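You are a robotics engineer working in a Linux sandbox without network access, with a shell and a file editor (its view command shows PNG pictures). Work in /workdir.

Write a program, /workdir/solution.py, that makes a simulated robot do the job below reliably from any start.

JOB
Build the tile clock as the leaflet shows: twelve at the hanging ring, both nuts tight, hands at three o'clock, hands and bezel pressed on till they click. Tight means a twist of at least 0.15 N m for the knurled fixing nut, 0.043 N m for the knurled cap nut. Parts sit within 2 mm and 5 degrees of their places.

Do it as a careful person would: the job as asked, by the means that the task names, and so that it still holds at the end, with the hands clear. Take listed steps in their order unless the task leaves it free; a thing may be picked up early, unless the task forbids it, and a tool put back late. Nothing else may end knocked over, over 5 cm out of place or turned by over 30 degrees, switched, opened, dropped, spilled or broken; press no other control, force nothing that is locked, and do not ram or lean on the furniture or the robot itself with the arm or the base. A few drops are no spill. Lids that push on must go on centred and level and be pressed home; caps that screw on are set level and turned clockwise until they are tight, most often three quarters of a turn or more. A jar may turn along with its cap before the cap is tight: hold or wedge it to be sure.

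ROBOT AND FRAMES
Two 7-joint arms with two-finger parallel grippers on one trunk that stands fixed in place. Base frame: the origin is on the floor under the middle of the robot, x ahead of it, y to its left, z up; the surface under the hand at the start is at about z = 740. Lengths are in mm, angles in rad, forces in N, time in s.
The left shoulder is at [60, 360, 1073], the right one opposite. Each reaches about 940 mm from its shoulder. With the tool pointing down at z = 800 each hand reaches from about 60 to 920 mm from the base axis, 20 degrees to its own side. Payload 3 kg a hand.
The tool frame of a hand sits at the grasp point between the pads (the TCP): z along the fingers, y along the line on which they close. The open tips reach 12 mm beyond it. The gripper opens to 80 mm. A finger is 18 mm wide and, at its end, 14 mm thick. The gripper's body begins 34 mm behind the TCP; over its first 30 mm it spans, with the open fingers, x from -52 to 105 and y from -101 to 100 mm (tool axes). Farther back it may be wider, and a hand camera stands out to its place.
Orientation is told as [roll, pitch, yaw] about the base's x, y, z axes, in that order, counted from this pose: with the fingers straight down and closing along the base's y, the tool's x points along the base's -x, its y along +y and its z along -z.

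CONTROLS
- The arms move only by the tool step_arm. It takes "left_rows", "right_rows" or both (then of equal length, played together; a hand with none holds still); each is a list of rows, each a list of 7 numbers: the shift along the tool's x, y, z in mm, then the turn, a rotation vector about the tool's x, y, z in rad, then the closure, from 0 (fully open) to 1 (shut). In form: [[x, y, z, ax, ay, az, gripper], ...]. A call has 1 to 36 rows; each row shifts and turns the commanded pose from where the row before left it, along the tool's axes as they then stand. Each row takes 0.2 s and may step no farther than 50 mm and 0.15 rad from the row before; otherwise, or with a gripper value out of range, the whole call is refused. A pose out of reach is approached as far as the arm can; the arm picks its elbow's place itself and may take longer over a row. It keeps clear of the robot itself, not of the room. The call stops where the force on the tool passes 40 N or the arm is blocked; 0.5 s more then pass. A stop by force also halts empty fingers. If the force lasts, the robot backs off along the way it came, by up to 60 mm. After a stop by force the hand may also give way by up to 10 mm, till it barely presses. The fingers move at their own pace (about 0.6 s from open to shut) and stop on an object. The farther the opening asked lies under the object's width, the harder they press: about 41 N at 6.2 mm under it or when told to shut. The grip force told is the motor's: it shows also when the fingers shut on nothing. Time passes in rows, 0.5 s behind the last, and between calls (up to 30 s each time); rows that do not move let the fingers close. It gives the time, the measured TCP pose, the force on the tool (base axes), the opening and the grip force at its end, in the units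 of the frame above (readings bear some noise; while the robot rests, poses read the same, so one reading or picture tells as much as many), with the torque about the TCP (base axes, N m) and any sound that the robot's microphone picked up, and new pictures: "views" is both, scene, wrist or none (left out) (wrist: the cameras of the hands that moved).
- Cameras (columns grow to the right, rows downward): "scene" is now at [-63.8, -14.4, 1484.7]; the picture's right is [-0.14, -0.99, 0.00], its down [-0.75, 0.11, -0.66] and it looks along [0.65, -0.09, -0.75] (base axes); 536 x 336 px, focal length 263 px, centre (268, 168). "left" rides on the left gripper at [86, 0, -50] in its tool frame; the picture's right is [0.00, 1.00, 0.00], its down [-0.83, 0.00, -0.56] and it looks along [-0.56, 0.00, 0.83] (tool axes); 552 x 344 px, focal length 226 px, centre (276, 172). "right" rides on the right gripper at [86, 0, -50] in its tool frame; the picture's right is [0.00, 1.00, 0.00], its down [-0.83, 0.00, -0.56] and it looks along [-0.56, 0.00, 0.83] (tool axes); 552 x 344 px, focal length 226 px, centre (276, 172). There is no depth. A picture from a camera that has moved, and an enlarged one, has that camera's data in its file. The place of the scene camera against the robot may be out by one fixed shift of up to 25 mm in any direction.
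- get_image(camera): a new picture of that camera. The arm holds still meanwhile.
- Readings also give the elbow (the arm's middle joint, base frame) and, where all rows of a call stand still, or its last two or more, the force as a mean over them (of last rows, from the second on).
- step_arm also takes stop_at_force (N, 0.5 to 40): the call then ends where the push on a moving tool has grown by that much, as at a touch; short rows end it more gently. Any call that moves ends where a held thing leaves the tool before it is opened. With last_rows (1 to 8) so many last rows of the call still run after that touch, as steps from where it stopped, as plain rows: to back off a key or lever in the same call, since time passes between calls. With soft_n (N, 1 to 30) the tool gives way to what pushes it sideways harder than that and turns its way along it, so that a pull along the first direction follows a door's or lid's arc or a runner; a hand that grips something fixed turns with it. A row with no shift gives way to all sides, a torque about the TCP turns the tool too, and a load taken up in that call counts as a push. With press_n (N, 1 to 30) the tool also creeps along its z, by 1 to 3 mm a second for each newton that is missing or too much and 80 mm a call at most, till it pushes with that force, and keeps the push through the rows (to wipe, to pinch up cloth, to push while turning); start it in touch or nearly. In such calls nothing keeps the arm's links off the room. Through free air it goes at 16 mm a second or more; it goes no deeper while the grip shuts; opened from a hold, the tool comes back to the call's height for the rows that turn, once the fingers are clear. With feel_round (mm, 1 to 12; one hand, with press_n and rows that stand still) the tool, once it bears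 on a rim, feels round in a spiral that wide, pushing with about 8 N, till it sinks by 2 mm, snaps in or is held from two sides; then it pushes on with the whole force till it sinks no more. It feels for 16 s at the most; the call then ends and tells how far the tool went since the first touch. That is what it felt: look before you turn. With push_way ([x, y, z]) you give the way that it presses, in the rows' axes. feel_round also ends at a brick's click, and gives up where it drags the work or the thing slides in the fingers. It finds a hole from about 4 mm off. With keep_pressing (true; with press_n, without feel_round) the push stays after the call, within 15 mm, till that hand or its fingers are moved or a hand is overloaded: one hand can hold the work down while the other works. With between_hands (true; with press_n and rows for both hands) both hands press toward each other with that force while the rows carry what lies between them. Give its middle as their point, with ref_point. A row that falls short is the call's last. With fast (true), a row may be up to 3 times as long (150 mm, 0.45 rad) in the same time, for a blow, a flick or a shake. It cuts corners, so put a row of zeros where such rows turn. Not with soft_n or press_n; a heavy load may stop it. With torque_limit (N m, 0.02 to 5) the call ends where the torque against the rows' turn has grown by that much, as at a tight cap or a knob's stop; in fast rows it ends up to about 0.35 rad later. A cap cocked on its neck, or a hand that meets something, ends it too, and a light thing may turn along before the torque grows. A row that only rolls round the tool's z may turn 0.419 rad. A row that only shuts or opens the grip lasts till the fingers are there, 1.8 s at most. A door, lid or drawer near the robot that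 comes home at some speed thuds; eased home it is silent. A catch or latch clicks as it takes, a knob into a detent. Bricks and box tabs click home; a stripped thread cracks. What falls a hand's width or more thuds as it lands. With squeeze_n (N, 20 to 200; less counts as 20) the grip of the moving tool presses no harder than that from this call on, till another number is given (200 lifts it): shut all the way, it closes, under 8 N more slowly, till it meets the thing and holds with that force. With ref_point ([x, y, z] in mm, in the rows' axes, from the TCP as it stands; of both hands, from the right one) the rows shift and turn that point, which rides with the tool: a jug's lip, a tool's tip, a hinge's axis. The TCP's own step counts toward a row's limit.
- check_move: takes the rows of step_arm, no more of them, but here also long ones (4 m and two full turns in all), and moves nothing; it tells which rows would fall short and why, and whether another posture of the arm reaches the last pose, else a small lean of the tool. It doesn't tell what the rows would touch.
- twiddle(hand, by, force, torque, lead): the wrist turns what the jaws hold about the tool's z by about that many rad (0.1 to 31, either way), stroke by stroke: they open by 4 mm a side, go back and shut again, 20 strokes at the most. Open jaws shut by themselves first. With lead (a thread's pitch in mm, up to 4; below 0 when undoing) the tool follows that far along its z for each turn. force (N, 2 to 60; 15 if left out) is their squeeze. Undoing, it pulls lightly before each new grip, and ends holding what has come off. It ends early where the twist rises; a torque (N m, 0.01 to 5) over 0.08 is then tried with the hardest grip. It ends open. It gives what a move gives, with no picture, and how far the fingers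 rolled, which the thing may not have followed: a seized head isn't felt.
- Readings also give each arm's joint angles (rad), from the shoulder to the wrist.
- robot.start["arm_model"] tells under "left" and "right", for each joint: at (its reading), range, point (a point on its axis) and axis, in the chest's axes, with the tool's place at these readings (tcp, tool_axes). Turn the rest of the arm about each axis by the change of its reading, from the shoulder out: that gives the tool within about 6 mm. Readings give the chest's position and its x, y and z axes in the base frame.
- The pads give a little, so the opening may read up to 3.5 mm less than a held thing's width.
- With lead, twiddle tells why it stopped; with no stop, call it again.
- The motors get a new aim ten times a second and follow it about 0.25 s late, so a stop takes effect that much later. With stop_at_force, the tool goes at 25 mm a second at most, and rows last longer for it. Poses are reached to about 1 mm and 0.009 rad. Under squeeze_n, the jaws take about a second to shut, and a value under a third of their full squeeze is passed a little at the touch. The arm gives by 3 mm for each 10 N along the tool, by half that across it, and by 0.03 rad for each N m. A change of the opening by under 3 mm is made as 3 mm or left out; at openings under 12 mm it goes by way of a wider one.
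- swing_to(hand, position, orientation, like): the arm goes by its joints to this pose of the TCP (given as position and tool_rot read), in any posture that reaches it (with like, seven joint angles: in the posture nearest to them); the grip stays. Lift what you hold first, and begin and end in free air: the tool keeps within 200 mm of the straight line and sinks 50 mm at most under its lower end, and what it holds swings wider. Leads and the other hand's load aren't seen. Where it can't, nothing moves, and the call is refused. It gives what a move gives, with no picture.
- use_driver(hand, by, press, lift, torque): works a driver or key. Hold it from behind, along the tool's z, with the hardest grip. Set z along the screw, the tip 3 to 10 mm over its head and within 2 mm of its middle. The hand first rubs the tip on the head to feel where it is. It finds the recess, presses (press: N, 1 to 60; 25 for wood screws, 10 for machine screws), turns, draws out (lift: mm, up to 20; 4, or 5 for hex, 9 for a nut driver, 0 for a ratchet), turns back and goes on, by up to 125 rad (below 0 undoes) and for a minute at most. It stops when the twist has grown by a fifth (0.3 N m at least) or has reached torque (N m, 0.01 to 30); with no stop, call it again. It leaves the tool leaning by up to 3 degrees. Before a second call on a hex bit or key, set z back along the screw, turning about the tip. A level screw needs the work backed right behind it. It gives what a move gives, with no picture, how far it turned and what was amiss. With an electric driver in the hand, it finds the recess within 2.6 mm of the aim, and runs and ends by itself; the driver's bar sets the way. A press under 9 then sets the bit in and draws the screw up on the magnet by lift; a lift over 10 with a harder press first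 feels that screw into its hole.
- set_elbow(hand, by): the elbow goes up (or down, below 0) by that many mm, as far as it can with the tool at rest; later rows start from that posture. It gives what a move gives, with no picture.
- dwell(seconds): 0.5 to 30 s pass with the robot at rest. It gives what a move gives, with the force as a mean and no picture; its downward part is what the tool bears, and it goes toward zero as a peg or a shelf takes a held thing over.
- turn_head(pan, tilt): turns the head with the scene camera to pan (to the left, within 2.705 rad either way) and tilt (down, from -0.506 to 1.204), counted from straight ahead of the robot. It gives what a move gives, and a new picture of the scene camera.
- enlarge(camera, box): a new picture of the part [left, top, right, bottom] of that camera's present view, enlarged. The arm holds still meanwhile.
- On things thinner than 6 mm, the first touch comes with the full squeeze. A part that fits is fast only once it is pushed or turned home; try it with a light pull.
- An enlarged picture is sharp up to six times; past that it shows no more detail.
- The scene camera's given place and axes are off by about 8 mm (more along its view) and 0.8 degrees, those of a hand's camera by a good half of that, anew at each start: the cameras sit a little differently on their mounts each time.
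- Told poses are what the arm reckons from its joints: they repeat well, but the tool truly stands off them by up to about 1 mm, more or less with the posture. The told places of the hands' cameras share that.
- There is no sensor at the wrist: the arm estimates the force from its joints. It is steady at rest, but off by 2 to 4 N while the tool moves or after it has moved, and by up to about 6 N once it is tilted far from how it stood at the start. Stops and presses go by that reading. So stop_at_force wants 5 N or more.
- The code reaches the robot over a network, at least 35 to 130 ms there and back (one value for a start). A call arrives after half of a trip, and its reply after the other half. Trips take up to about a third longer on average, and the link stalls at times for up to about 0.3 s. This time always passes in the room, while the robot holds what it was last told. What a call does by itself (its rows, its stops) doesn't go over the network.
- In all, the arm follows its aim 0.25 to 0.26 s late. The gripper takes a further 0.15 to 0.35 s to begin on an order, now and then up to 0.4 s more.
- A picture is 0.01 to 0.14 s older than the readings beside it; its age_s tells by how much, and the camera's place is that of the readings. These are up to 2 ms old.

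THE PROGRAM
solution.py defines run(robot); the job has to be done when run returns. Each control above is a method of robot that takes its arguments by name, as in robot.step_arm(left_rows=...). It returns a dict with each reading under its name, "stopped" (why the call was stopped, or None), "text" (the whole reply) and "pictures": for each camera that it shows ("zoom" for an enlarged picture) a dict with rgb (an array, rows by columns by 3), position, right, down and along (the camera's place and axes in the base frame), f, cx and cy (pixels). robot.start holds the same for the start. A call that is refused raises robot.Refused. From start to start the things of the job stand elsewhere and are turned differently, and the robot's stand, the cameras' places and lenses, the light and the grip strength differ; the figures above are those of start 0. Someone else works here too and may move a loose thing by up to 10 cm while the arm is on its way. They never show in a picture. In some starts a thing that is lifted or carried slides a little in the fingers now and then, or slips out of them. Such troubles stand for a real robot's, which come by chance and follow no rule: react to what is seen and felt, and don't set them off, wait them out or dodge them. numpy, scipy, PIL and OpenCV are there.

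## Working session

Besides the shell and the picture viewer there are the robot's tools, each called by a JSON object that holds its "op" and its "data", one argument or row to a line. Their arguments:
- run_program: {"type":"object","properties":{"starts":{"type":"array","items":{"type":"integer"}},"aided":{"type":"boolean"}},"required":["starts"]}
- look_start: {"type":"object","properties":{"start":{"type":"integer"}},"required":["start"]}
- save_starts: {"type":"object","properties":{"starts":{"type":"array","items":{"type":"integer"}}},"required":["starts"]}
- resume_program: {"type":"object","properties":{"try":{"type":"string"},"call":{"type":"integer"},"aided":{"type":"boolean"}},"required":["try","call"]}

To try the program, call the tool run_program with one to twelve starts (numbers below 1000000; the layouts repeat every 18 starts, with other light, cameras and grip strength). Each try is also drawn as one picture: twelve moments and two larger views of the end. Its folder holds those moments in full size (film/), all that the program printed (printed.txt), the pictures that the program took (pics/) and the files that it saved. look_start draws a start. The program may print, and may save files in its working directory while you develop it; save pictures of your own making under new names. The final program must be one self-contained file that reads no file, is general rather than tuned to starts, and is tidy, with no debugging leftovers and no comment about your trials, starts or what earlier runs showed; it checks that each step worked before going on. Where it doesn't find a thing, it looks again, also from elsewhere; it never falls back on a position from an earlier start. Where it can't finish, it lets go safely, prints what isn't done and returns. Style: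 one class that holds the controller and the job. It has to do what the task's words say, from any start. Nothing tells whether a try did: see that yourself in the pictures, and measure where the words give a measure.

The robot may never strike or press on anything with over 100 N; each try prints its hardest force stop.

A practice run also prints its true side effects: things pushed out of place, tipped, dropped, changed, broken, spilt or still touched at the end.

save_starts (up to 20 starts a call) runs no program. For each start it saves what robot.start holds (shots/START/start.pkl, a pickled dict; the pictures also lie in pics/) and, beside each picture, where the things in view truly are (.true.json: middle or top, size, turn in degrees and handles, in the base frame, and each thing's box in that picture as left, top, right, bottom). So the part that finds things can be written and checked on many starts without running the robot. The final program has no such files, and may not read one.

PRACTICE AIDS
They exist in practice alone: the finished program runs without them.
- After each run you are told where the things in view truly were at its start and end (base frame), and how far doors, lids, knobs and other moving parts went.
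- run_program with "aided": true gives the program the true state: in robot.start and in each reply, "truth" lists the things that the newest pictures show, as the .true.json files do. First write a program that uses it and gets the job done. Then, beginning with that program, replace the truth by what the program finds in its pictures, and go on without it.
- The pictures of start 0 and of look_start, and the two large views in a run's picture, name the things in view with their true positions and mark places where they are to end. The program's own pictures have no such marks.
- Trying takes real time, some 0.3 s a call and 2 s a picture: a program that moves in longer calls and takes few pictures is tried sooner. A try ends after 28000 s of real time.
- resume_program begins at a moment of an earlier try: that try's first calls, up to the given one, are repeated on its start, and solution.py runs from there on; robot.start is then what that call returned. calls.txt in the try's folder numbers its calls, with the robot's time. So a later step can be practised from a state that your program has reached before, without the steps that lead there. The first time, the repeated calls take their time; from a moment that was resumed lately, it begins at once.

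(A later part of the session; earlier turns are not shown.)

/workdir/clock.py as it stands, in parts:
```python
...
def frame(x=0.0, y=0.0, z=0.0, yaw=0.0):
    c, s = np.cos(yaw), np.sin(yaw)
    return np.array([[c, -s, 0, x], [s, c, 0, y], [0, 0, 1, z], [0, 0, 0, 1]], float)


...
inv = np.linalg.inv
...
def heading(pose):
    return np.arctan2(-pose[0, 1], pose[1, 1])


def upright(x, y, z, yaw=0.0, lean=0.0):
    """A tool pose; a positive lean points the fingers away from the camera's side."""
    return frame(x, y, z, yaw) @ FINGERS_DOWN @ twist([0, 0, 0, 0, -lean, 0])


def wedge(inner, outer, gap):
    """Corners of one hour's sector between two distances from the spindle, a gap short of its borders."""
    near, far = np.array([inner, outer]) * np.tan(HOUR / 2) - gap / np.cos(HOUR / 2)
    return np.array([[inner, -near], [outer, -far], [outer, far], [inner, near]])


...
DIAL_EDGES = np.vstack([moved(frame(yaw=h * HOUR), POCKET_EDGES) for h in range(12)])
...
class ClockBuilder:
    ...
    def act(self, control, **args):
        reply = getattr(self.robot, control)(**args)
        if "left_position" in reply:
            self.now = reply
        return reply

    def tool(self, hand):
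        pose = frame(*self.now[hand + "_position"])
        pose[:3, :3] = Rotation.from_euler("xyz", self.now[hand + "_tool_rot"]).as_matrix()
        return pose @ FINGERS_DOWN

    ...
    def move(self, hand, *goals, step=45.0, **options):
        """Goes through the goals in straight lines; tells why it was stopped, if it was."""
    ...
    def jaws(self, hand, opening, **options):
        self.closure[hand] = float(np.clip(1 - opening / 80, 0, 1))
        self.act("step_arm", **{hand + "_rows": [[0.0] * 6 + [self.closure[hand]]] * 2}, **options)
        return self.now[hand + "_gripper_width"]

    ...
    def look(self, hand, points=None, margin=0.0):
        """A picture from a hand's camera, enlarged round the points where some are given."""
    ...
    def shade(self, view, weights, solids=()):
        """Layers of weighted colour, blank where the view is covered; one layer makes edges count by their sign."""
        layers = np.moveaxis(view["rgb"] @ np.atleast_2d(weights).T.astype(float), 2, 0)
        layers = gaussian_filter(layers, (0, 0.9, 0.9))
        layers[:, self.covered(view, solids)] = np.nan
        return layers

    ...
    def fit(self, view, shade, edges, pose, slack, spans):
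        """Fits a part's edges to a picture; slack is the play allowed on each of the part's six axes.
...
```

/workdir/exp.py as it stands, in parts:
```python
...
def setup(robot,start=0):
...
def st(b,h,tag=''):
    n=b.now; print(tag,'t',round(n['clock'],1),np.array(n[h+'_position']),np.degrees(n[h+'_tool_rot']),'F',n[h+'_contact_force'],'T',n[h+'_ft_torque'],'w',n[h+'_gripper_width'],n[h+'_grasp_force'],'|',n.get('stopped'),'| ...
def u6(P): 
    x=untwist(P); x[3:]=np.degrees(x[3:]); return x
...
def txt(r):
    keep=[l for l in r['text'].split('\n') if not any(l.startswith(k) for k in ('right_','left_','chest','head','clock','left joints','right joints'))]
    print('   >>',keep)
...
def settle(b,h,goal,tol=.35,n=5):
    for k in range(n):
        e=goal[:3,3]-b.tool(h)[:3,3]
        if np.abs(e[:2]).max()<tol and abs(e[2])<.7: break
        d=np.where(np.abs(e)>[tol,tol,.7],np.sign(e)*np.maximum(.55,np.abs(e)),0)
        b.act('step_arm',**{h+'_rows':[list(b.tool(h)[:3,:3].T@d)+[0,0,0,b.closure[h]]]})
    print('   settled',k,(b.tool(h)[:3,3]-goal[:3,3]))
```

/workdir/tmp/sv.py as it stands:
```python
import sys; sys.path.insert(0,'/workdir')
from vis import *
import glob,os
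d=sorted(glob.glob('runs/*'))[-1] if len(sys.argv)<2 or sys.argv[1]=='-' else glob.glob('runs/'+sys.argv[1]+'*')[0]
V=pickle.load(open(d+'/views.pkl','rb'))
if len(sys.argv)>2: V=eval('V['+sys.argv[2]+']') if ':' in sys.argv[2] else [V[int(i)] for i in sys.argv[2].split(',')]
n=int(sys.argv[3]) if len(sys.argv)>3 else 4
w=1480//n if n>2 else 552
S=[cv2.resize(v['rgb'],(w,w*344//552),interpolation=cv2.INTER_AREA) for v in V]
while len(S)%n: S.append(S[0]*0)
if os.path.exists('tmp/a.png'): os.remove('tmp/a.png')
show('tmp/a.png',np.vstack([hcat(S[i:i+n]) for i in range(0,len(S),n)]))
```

```bash
cd /workdir && cat > solution.py <<'EOF'
import sys; sys.path.insert(0,'/workdir')
from exp import *
def run(robot):
    b,T=setup(robot); C=frame(556.5,-73.4,764,np.radians(-7.4))
    h='left'; V=[]; b.closure[h]=.55
    b.move('right',upright(380,-420,950))
    def case():
        nonlocal C
        b.move(h,frame(z=100)@C@upright(0,0,0))
        v=b.look(h,C[:3,3],100); V.append(v)
        C2,sh,m=max((b.fit(v,b.shade(v,(.6,.4,0)),DIAL_EDGES,C@frame(yaw=a),np.array([5,5,.05,.002,.002,.1]),(6,4,2,1)) for a in (-.17,0,.17)),key=lambda f:f[1])
        print('case',u6(inv(C)@C2),sh); C=frame(*C2[:2,3],764,heading(C2))
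    b.move(h,frame(z=60)@b.tool(h))
    for tq in (.2,.25,.3,.4):
        case()
        b.move(h,C@upright(0,0,24.5),step=20); settle(b,h,C@upright(0,0,24.5))
        r=b.act('twiddle',hand=h,by=.6,lead=1.5,force=20,torque=tq); st(b,h,f'twiddle {tq}'); txt(r)
        b.move(h,frame(z=60)@b.tool(h))
    case()
    # drag
    b.move(h,C@upright(0,0,24.5),step=20); b.jaws(h,0)
    b.move(h,frame(-75,-20)@b.tool(h),step=8); st(b,h,'dragged'); b.jaws(h,40); b.move(h,frame(z=60)@b.tool(h))
    C=frame(-75,-20)@C; case()
    # slanted grip
    t=T['hour eight tile']; P=frame(*t['centre'][:2],740,np.radians(t['yaw']+90))
    for lean,yaw in ((.3,0),(-.45,np.pi)):
        G=upright(0,0,0,yaw,lean); G[:3,3]=np.array([2,0,1.5])-G[:3,:3]@[9*np.sign(lean),0,12]+[-6*np.sign(lean)*np.cos(yaw),0,0]
        b.jaws(h,56); b.move(h,frame(z=70)@P@G); b.move(h,P@G,step=10,stop_at_force=8); st(b,h,'at tile')
        b.jaws(h,0,squeeze_n=20); st(b,h,'shut'); V.append(b.look(h))
        b.move(h,frame(z=30)@b.tool(h)); b.act('dwell',seconds=3); st(b,h,'lifted');V.append(b.look(h))
        b.move(h,frame(z=-29)@b.tool(h),step=10,stop_at_force=8); b.jaws(h,56); b.move(h,frame(z=70)@b.tool(h)); V.append(b.look(h))
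    pickle.dump(V,open('views.pkl','wb'))
EOF
```

```text
(no output)
```

{"op": "resume_program", "data": {
  "try": "011_start0",
  "call": 69
}}

```text
start 0: the program ran to its end; ended at 343 s after 71 calls; force stops 0; side effects: none; picture: runs/015_start0/film.png
truly, at the start (base frame, mm): round walnut clock case middle [574.0, -77.0, 770.0], turned -97.0 degrees; hour one tile middle [549.0, -252.0, 745.0], turned -66.0 degrees; hour two tile middle [512.0, -338.0, 745.0], turned -39.0 degrees; hour three tile middle [767.0, -30.0, 745.0], turned -116.0 degrees; hour four tile middle [649.0, -255.0, 745.0], turned -110.0 degrees; hour five tile middle [716.0, -389.0, 745.0], turned -154.0 degrees; hour six tile middle [682.0, 110.0, 745.0], turned 139.0 degrees; hour seven tile middle [775.0, -158.0, 745.0], turned -83.0 degrees; hour eight tile middle [815.0, 240.0, 745.0], turned -103.0 degrees; hour nine tile middle [611.0, -352.0, 745.0], turned -71.0 degrees; hour ten tile middle [567.0, 131.0, 745.0], turned -56.0 degrees; hour eleven tile middle [456.0, 100.0, 745.0], turned 19.0 degrees; hour twelve tile middle [645.0, 237.0, 745.0], turned 84.0 degrees; blue centre disc middle [522.0, 375.0, 760.0], turned -86.0 degrees; thick steel washer middle [519.0, 313.0, 758.0], turned -86.0 degrees; knurled fixing nut middle [567.0, 316.0, 757.0], turned -86.0 degrees
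truly, at the end (base frame, mm): round walnut clock case middle [499.0, -95.0, 770.0], turned -99.0 degrees; hour one tile middle [549.0, -252.0, 745.0], turned -66.0 degrees; hour two tile middle [512.0, -338.0, 745.0], turned -39.0 degrees; hour three tile middle [767.0, -30.0, 745.0], turned -116.0 degrees; hour four tile middle [649.0, -255.0, 745.0], turned -110.0 degrees; hour five tile middle [716.0, -389.0, 745.0], turned -154.0 degrees; hour six tile middle [682.0, 110.0, 745.0], turned 139.0 degrees; hour seven tile middle [775.0, -158.0, 745.0], turned -83.0 degrees; hour eight tile middle [856.0, 230.0, 745.0], turned -103.0 degrees; hour nine tile middle [611.0, -352.0, 745.0], turned -71.0 degrees; hour ten tile middle [567.0, 131.0, 745.0], turned -56.0 degrees; hour eleven tile middle [456.0, 100.0, 745.0], turned 19.0 degrees; hour twelve tile middle [645.0, 237.0, 745.0], turned 84.0 degrees; blue centre disc middle [484.0, -92.0, 768.0], turned -101.0 degrees; thick steel washer middle [483.0, -92.0, 773.0], turned -100.0 degrees; knurled fixing nut middle [483.0, -93.0, 778.0], turned -109.0 degrees
```

```bash
cd /workdir && cat $(ls -d runs/* | tail -1)/log.txt | cut -c1-220; python tmp/sv.py - : 4
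```

```text
case [ 0.17  0.18 -0.25  0.03  0.28 -0.09] 0.984375
   settled 4 [ 0.21 -0.26  0.2 ]
twiddle 0.2 t 248.1 [556.8 -74.  788.5] [  0.29  -0.11 -42.11] F [0.2, -0.2, -1.8] T [0.14, 0.06, -0.13] w 36.0 0.1 | None | {}
   >> ['fingers rolled: 0.593', 'strokes: 1']
case [-0.02 -0.53 -0.24  0.    0.3   0.06] 0.9869791666666666
   settled 2 [ 0.2  -0.34  0.3 ]
twiddle 0.25 t 260.1 [556.5 -74.2 788.8] [  0.4   0.  -42. ] F [-0.1, -0.2, -1.8] T [0.11, 0.18, -0.09] w 36.0 0.0 | None | {}
   >> ['fingers rolled: 0.593', 'strokes: 1']
case [ 0.08  0.26 -0.27  0.02  0.29 -0.07] 0.9895833333333334
   settled 4 [ 0.38  0.11 -0.1 ]
twiddle 0.3 t 275.1 [556.3 -73.5 788.5] [  0.11   0.   -41.77] F [0.9, 1.0, -1.3] T [-0.07, 0.19, -0.1] w 36.0 0.1 | None | {}
   >> ['fingers rolled: 0.593', 'strokes: 1']
case [-0.33 -0.03 -0.28 -0.01  0.34  0.06] 0.9869109947643979
   settled 4 [-0.09  0.1  -0.5 ]
twiddle 0.4 t 288.4 [556.  -73.3 788. ] [  0.11  -0.11 -41.71] F [0.2, -1.1, -2.2] T [0.27, 0.06, -0.14] w 35.9 0.1 | None | {}
   >> ['fingers rolled: 0.593', 'strokes: 1']
case [-0.05  0.34 -0.29  0.04  0.34 -0.04] 0.9765013054830287
dragged t 296.9 [483.3 -92.  789.4] [ 0.    0.11 -7.33] F [5.6, 0.2, -0.9] T [0.08, 0.28, -0.06] w 22.5 23.7 | None | {}
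case [ 1.96  1.28 -0.28 -0.    0.34 -1.36] 0.9817232375979112
at tile t 309.4 [816.  240.8 755.9] [  0.4  -17.02 -13.29] F [0.8, -1.9, -1.1] T [0.25, 0.21, -0.04] w 55.5 0.0 | None | {}
shut t 311.6 [816.1 240.7 755.9] [  0.4  -17.02 -13.29] F [0.8, -1.9, -1.2] T [0.24, 0.21, -0.05] w 37.6 19.0 | None | {}
lifted t 316.2 [816.2 241.  785.9] [  0.4  -17.02 -13.29] F [0.8, 1.2, -1.7] T [0.02, 0.1, -0.07] w 37.6 18.7 | None | {}
at tile t 330.5 [813.9 240.2 755.6] [  0.    25.5  167.13] F [0.6, 1.3, -0.9] T [0.05, 0.16, -0.15] w 55.6 0.0 | None | {}
shut t 333.9 [813.8 240.2 755.4] [  0.    25.5  167.02] F [0.5, 1.4, -0.8] T [0.05, 0.16, -0.15] w 0.0 9.0 | None | {}
lifted t 338.3 [813.7 240.3 785.5] [  0.    25.5  167.02] F [-0.2, -0.2, -2.0] T [0.12, 0.05, -0.11] w 0.0 9.0 | None | {}
```

View /workdir/tmp/a.png

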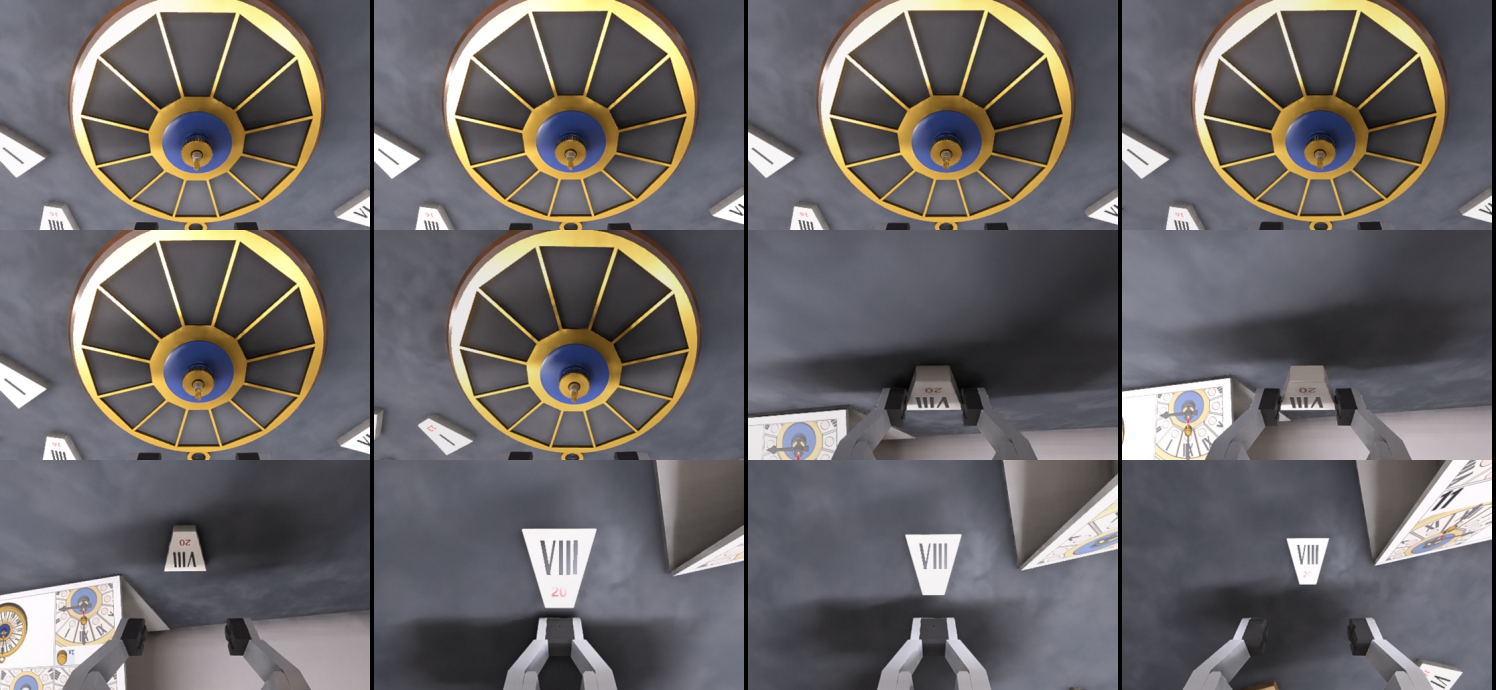

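```bash
cd /workdir
tail -3 runs/012_start0/calls.txt
cat > solution.py <<'EOF'
import sys; sys.path.insert(0,'/workdir')
from exp import *
def run(robot):
    b,T=setup(robot); C=frame(556.5,-73.4,764,np.radians(-7.4))
    h='left'; V=[]; b.closure[h]=.55
    cap=robot.start['clock']>400
    z=45 if cap else 24.5
    def case():
        nonlocal C
        b.move(h,frame(z=100)@C@upright(0,0,0))
        v=b.look(h,C[:3,3],100); V.append(v)
        C2,sh,m=max((b.fit(v,b.shade(v,(.6,.4,0)),DIAL_EDGES,C@frame(yaw=a),np.array([5,5,.05,.002,.002,.1]),(6,4,2,1)) for a in (-.17,0,.17)),key=lambda f:f[1])
        print('case',u6(inv(C)@C2),sh); C=frame(*C2[:2,3],764,heading(C2))
    b.move(h,frame(z=60)@b.tool(h))
    b.move('right',upright(380,-420,950))
    case()
    b.move(h,C@upright(0,0,z),step=20); settle(b,h,C@upright(0,0,z)); b.jaws(h,0,squeeze_n=200)
    for k in range(16):
        r=b.act('step_arm',left_rows=[[0,0,0,0,0,(.025 if k>1 else 0),1]]+[[0]*6+[1]]*2); print(k,round(np.degrees(r['left_tool_rot'][2]),1),r['left_ft_torque'][2],r['left_grasp_force'],r.get('heard'))
    b.jaws(h,40); case()
    pickle.dump(V,open('views.pkl','wb'))
EOF
```

```text
171 525.1 s enlarge
172 528.6 s step_arm
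173 528.7 s enlarge
```

{"op": "resume_program", "data": {
  "try": "011_start0",
  "call": 69
}}

```text
start 0: the program ran to its end; ended at 259 s after 25 calls; force stops 0; side effects: none; picture: runs/016_start0/film.png
truly, at the start (base frame, mm): round walnut clock case middle [574.0, -77.0, 770.0], turned -97.0 degrees; hour one tile middle [549.0, -252.0, 745.0], turned -66.0 degrees; hour two tile middle [512.0, -338.0, 745.0], turned -39.0 degrees; hour three tile middle [767.0, -30.0, 745.0], turned -116.0 degrees; hour four tile middle [649.0, -255.0, 745.0], turned -110.0 degrees; hour five tile middle [716.0, -389.0, 745.0], turned -154.0 degrees; hour six tile middle [682.0, 110.0, 745.0], turned 139.0 degrees; hour seven tile middle [775.0, -158.0, 745.0], turned -83.0 degrees; hour eight tile middle [815.0, 240.0, 745.0], turned -103.0 degrees; hour nine tile middle [611.0, -352.0, 745.0], turned -71.0 degrees; hour ten tile middle [567.0, 131.0, 745.0], turned -56.0 degrees; hour eleven tile middle [456.0, 100.0, 745.0], turned 19.0 degrees; hour twelve tile middle [645.0, 237.0, 745.0], turned 84.0 degrees; blue centre disc middle [522.0, 375.0, 760.0], turned -86.0 degrees; thick steel washer middle [519.0, 313.0, 758.0], turned -86.0 degrees; knurled fixing nut middle [567.0, 316.0, 757.0], turned -86.0 degrees
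truly, at the end (base frame, mm): round walnut clock case middle [572.0, -76.0, 770.0], turned -97.0 degrees; hour one tile middle [549.0, -252.0, 745.0], turned -66.0 degrees; hour two tile middle [512.0, -338.0, 745.0], turned -39.0 degrees; hour three tile middle [767.0, -30.0, 745.0], turned -116.0 degrees; hour four tile middle [649.0, -255.0, 745.0], turned -110.0 degrees; hour five tile middle [716.0, -389.0, 745.0], turned -154.0 degrees; hour six tile middle [682.0, 110.0, 745.0], turned 139.0 degrees; hour eight tile middle [815.0, 240.0, 745.0], turned -103.0 degrees; hour nine tile middle [611.0, -352.0, 745.0], turned -71.0 degrees; hour ten tile middle [567.0, 131.0, 745.0], turned -56.0 degrees; hour eleven tile middle [456.0, 100.0, 745.0], turned 19.0 degrees; hour twelve tile middle [645.0, 237.0, 745.0], turned 84.0 degrees; blue centre disc middle [557.0, -74.0, 768.0], turned -100.0 degrees; thick steel washer middle [556.0, -74.0, 773.0], turned -100.0 degrees; knurled fixing nut middle [556.0, -74.0, 778.0], turned -114.0 degrees; short spade hand middle [618.0, 397.0, 760.0], turned 4.0 degrees
```

{"op": "resume_program", "data": {
  "try": "012_start0",
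  "call": 172
}}

```text
start 0: the program ran to its end; ended at 556 s after 25 calls; force stops 0; side effects: none; picture: runs/017_start0/film.png
truly, at the start (base frame, mm): round walnut clock case middle [574.0, -77.0, 770.0], turned -97.0 degrees; hour one tile middle [549.0, -252.0, 745.0], turned -66.0 degrees; hour two tile middle [512.0, -338.0, 745.0], turned -39.0 degrees; hour three tile middle [767.0, -30.0, 745.0], turned -116.0 degrees; hour four tile middle [649.0, -255.0, 745.0], turned -110.0 degrees; hour five tile middle [716.0, -389.0, 745.0], turned -154.0 degrees; hour six tile middle [682.0, 110.0, 745.0], turned 139.0 degrees; hour seven tile middle [775.0, -158.0, 745.0], turned -83.0 degrees; hour eight tile middle [815.0, 240.0, 745.0], turned -103.0 degrees; hour nine tile middle [611.0, -352.0, 745.0], turned -71.0 degrees; hour ten tile middle [567.0, 131.0, 745.0], turned -56.0 degrees; hour eleven tile middle [456.0, 100.0, 745.0], turned 19.0 degrees; hour twelve tile middle [645.0, 237.0, 745.0], turned 84.0 degrees; blue centre disc middle [522.0, 375.0, 760.0], turned -86.0 degrees; thick steel washer middle [519.0, 313.0, 758.0], turned -86.0 degrees; knurled fixing nut middle [567.0, 316.0, 757.0], turned -86.0 degrees
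truly, at the end (base frame, mm): round walnut clock case middle [572.0, -76.0, 770.0], turned -97.0 degrees; hour one tile middle [549.0, -252.0, 745.0], turned -66.0 degrees; hour two tile middle [512.0, -338.0, 745.0], turned -39.0 degrees; hour three tile middle [767.0, -30.0, 745.0], turned -116.0 degrees; hour four tile middle [649.0, -255.0, 745.0], turned -110.0 degrees; hour five tile middle [716.0, -389.0, 745.0], turned -154.0 degrees; hour six tile middle [682.0, 110.0, 745.0], turned 139.0 degrees; hour eight tile middle [815.0, 240.0, 745.0], turned -103.0 degrees; hour nine tile middle [611.0, -352.0, 745.0], turned -71.0 degrees; hour ten tile middle [567.0, 131.0, 745.0], turned -56.0 degrees; hour eleven tile middle [456.0, 100.0, 745.0], turned 19.0 degrees; hour twelve tile middle [645.0, 237.0, 745.0], turned 84.0 degrees; blue centre disc middle [556.0, -74.0, 768.0], turned -100.0 degrees; thick steel washer middle [556.0, -74.0, 773.0], turned -98.0 degrees; knurled fixing nut middle [556.0, -74.0, 778.0], turned -106.0 degrees; short spade hand middle [553.0, -95.0, 786.0], turned -97.0 degrees
```

```bash
cd /workdir && for d in $(ls -d runs/* | tail -2); do cat $d/log.txt | cut -c1-220; done; python tmp/sv.py - : 2
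```

```text
case [ 0.11  0.23 -0.28  0.    0.33 -0.09] 0.984375
   settled 0 [-0.13 -0.32 -0.2 ]
0 -8.0 -0.02 40.9 None
1 -8.0 0.02 40.9 None
2 -9.1 -0.02 40.8 None
3 -10.3 0.18 41.0 None
4 -11.9 0.05 41.2 None
5 -13.1 -0.03 41.2 None
6 -14.5 0.01 41.3 None
7 -15.9 0.06 40.6 None
8 -17.7 -0.03 41.6 None
9 -18.9 0.0 40.7 None
10 -20.4 0.14 41.1 None
11 -21.9 0.2 40.8 None
12 -23.2 0.15 41.4 None
13 -24.9 -0.03 41.3 None
14 -26.2 0.08 41.0 None
15 -27.6 0.05 40.8 None
case [-0.18 -0.34 -0.26  0.02  0.29 -0.03] 0.9739583333333334
case [-0.78 -0.5  -0.25 -0.01  0.36  0.06] 0.9635416666666666
   settled 0 [ 0.03 -0.2   0.1 ]
0 -7.6 -0.1 40.6 None
1 -7.6 -0.1 40.9 None
2 -8.7 -0.11 41.4 None
3 -10.1 -0.01 41.0 None
4 -11.8 0.02 41.0 None
5 -13.3 -0.03 40.9 None
6 -14.6 -0.06 41.0 None
7 -16.1 -0.02 41.2 None
8 -17.5 -0.04 41.0 None
9 -18.9 -0.08 41.1 None
10 -20.4 -0.01 40.7 None
11 -21.5 -0.03 41.1 None
12 -22.9 -0.01 40.7 None
13 -24.4 0.1 41.4 None
14 -26.0 0.03 41.6 None
15 -27.4 0.03 41.0 None
case [ 0.29 -0.08 -0.3  -0.07  0.29 -0.05] 0.9635416666666666
```

View /workdir/tmp/a.png

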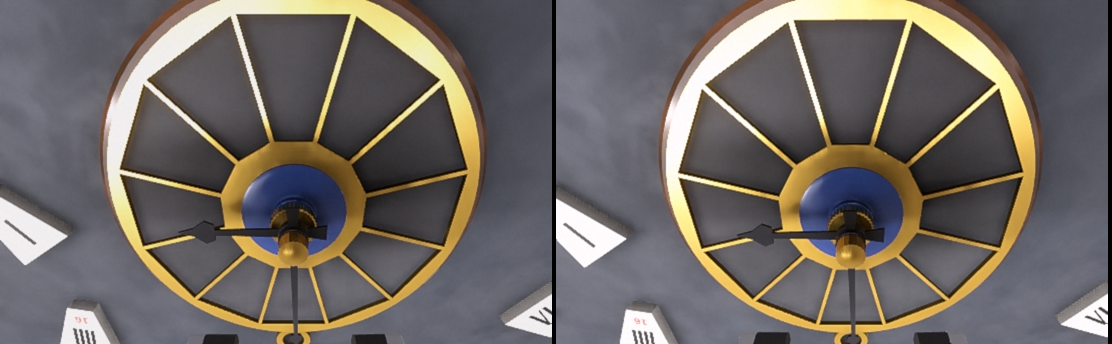

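```bash
cd /workdir && python - <<'EOF'
s=open('solution.py').read()
a=s.index("    b.move(h,C@upright(0,0,z),step=20)"); e=s.index("    b.jaws(h,40); case()")
s=s[:a]+'''    for sq,tq,rate in ([(20,.05,.05),(20,.07,.05),(30,.07,.05),(30,.09,.05),(200,.09,.05),(200,.12,.05),(200,.15,.05),(200,.2,.05)] if cap else [(200,.15,.05),(200,.2,.05),(200,.25,.05),(200,.3,.05),(200,.3,.2),(200,.4,.2),(30,.15,.05),(30,.2,.05)]):
        b.jaws(h,34 if not cap else 24)
        b.move(h,C@upright(0,0,z),step=20); settle(b,h,C@upright(0,0,z)); b.jaws(h,0,squeeze_n=sq); b.act('dwell',seconds=.5)
        y0=b.now['left_tool_rot'][2]
        r=b.act('step_arm',left_rows=[[0,0,0,0,0,rate,1]]*int(.6/rate),torque_limit=tq); print(sq,tq,rate,round(np.degrees(r['left_tool_rot'][2]-y0),1),r['left_ft_torque'][2],r['left_grasp_force'],r.get('heard'),r['stopped'])
'''+s[e:]
open('solution.py','w').write(s)
EOF
```

```text
(no output)
```

{"op": "resume_program", "data": {
  "try": "011_start0",
  "call": 69
}}

```text
start 0: the program ran to its end; ended at 289 s after 54 calls; force stops 0; side effects: none; picture: runs/018_start0/film.png
truly, at the start (base frame, mm): round walnut clock case middle [574.0, -77.0, 770.0], turned -97.0 degrees; hour one tile middle [549.0, -252.0, 745.0], turned -66.0 degrees; hour two tile middle [512.0, -338.0, 745.0], turned -39.0 degrees; hour three tile middle [767.0, -30.0, 745.0], turned -116.0 degrees; hour four tile middle [649.0, -255.0, 745.0], turned -110.0 degrees; hour five tile middle [716.0, -389.0, 745.0], turned -154.0 degrees; hour six tile middle [682.0, 110.0, 745.0], turned 139.0 degrees; hour seven tile middle [775.0, -158.0, 745.0], turned -83.0 degrees; hour eight tile middle [815.0, 240.0, 745.0], turned -103.0 degrees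; hour nine tile middle [611.0, -352.0, 745.0], turned -71.0 degrees; hour ten tile middle [567.0, 131.0, 745.0], turned -56.0 degrees; hour eleven tile middle [456.0, 100.0, 745.0], turned 19.0 degrees; hour twelve tile middle [645.0, 237.0, 745.0], turned 84.0 degrees; blue centre disc middle [522.0, 375.0, 760.0], turned -86.0 degrees; thick steel washer middle [519.0, 313.0, 758.0], turned -86.0 degrees; knurled fixing nut middle [567.0, 316.0, 757.0], turned -86.0 degrees
truly, at the end (base frame, mm): round walnut clock case middle [572.0, -76.0, 770.0], turned -97.0 degrees; hour one tile middle [549.0, -252.0, 745.0], turned -66.0 degrees; hour two tile middle [512.0, -338.0, 745.0], turned -39.0 degrees; hour three tile middle [767.0, -30.0, 745.0], turned -116.0 degrees; hour four tile middle [649.0, -255.0, 745.0], turned -110.0 degrees; hour five tile middle [716.0, -389.0, 745.0], turned -154.0 degrees; hour six tile middle [682.0, 110.0, 745.0], turned 139.0 degrees; hour eight tile middle [815.0, 240.0, 745.0], turned -103.0 degrees; hour nine tile middle [611.0, -352.0, 745.0], turned -71.0 degrees; hour ten tile middle [567.0, 131.0, 745.0], turned -56.0 degrees; hour eleven tile middle [456.0, 100.0, 745.0], turned 19.0 degrees; hour twelve tile middle [645.0, 237.0, 745.0], turned 84.0 degrees; blue centre disc middle [557.0, -73.0, 768.0], turned -100.0 degrees; thick steel washer middle [556.0, -73.0, 773.0], turned -98.0 degrees; knurled fixing nut middle [556.0, -74.0, 778.0], turned -115.0 degrees; short spade hand middle [618.0, 397.0, 760.0], turned 4.0 degrees
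```

{"op": "resume_program", "data": {
  "try": "012_start0",
  "call": 172
}}

```text
start 0: the program ran to its end; ended at 600 s after 60 calls; force stops 0; side effects: none; picture: runs/019_start0/film.png
truly, at the start (base frame, mm): round walnut clock case middle [574.0, -77.0, 770.0], turned -97.0 degrees; hour one tile middle [549.0, -252.0, 745.0], turned -66.0 degrees; hour two tile middle [512.0, -338.0, 745.0], turned -39.0 degrees; hour three tile middle [767.0, -30.0, 745.0], turned -116.0 degrees; hour four tile middle [649.0, -255.0, 745.0], turned -110.0 degrees; hour five tile middle [716.0, -389.0, 745.0], turned -154.0 degrees; hour six tile middle [682.0, 110.0, 745.0], turned 139.0 degrees; hour seven tile middle [775.0, -158.0, 745.0], turned -83.0 degrees; hour eight tile middle [815.0, 240.0, 745.0], turned -103.0 degrees; hour nine tile middle [611.0, -352.0, 745.0], turned -71.0 degrees; hour ten tile middle [567.0, 131.0, 745.0], turned -56.0 degrees; hour eleven tile middle [456.0, 100.0, 745.0], turned 19.0 degrees; hour twelve tile middle [645.0, 237.0, 745.0], turned 84.0 degrees; blue centre disc middle [522.0, 375.0, 760.0], turned -86.0 degrees; thick steel washer middle [519.0, 313.0, 758.0], turned -86.0 degrees; knurled fixing nut middle [567.0, 316.0, 757.0], turned -86.0 degrees
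truly, at the end (base frame, mm): round walnut clock case middle [572.0, -76.0, 770.0], turned -97.0 degrees; hour one tile middle [549.0, -252.0, 745.0], turned -66.0 degrees; hour two tile middle [512.0, -338.0, 745.0], turned -39.0 degrees; hour three tile middle [767.0, -30.0, 745.0], turned -116.0 degrees; hour four tile middle [649.0, -255.0, 745.0], turned -110.0 degrees; hour five tile middle [716.0, -389.0, 745.0], turned -154.0 degrees; hour six tile middle [682.0, 110.0, 745.0], turned 139.0 degrees; hour eight tile middle [815.0, 240.0, 745.0], turned -103.0 degrees; hour nine tile middle [611.0, -352.0, 745.0], turned -71.0 degrees; hour ten tile middle [567.0, 131.0, 745.0], turned -56.0 degrees; hour eleven tile middle [456.0, 100.0, 745.0], turned 19.0 degrees; hour twelve tile middle [645.0, 237.0, 745.0], turned 84.0 degrees; blue centre disc middle [556.0, -74.0, 768.0], turned -100.0 degrees; thick steel washer middle [556.0, -74.0, 773.0], turned -98.0 degrees; knurled fixing nut middle [556.0, -74.0, 778.0], turned -106.0 degrees; short spade hand middle [553.0, -94.0, 786.0], turned -97.0 degrees
```

```bash
cd /workdir && for d in $(ls -d runs/* | tail -2); do cat $d/log.txt | grep -v settled | cut -c1-170; done
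```

```text
case [ 0.16  0.06 -0.27  0.01  0.35 -0.07] 0.9817708333333334
200 0.15 0.05 -0.4 -0.15 41.5 None stopped in row 2 (left hand): the torque grew by the amount asked; the commanded pose is now the measured one
200 0.2 0.05 -4.6 -0.06 40.8 None stopped in row 3 (left hand): the torque grew by the amount asked; the commanded pose is now the measured one
200 0.25 0.05 -1.3 -0.25 41.0 None stopped in row 2 (left hand): the torque grew by the amount asked; the commanded pose is now the measured one
200 0.3 0.05 -2.2 -0.17 40.9 None stopped in row 3 (left hand): the torque grew by the amount asked; the commanded pose is now the measured one
200 0.3 0.2 -4.0 -0.23 40.7 None stopped in row 2 (left hand): the torque grew by the amount asked; the commanded pose is now the measured one
200 0.4 0.2 -7.1 0.02 41.3 None stopped in row 2 (left hand): the torque grew by the amount asked; the commanded pose is now the measured one
30 0.15 0.05 -1.9 -0.19 26.4 None stopped in row 2 (left hand): the torque grew by the amount asked; the commanded pose is now the measured one
30 0.2 0.05 -3.5 -0.09 24.7 None stopped in row 3 (left hand): the torque grew by the amount asked; the commanded pose is now the measured one
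case [-0.3   0.14 -0.25 -0.09  0.34  0.06] 0.9557291666666666
case [-0.77 -0.51 -0.25 -0.02  0.36  0.06] 0.9635416666666666
20 0.05 0.05 -1.9 0.0 16.5 None stopped in row 2 (left hand): the torque grew by the amount asked; the commanded pose is now the measured one
20 0.07 0.05 -5.2 -0.09 16.8 None stopped in row 3 (left hand): the torque grew by the amount asked; the commanded pose is now the measured one
30 0.07 0.05 -8.5 -0.06 22.7 None stopped in row 5 (left hand): the torque grew by the amount asked; the commanded pose is now the measured one
30 0.09 0.05 -23.5 -0.01 23.5 None stopped in row 9 (left hand): the torque grew by the amount asked; the commanded pose is now the measured one
200 0.09 0.05 -0.4 -0.21 41.2 None stopped in row 2 (left hand): the torque grew by the amount asked; the commanded pose is now the measured one
200 0.12 0.05 -3.2 -0.01 40.9 None stopped in row 3 (left hand): the torque grew by the amount asked; the commanded pose is now the measured one
200 0.15 0.05 -26.0 -0.05 40.5 None stopped in row 11 (left hand): the torque grew by the amount asked; the commanded pose is now the measured one
200 0.2 0.05 -22.4 -0.04 40.8 None stopped in row 9 (left hand): the torque grew by the amount asked; the commanded pose is now the measured one
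case [-0.08 -0.08 -0.29 -0.02  0.35  0.02] 0.9634464751958225
```

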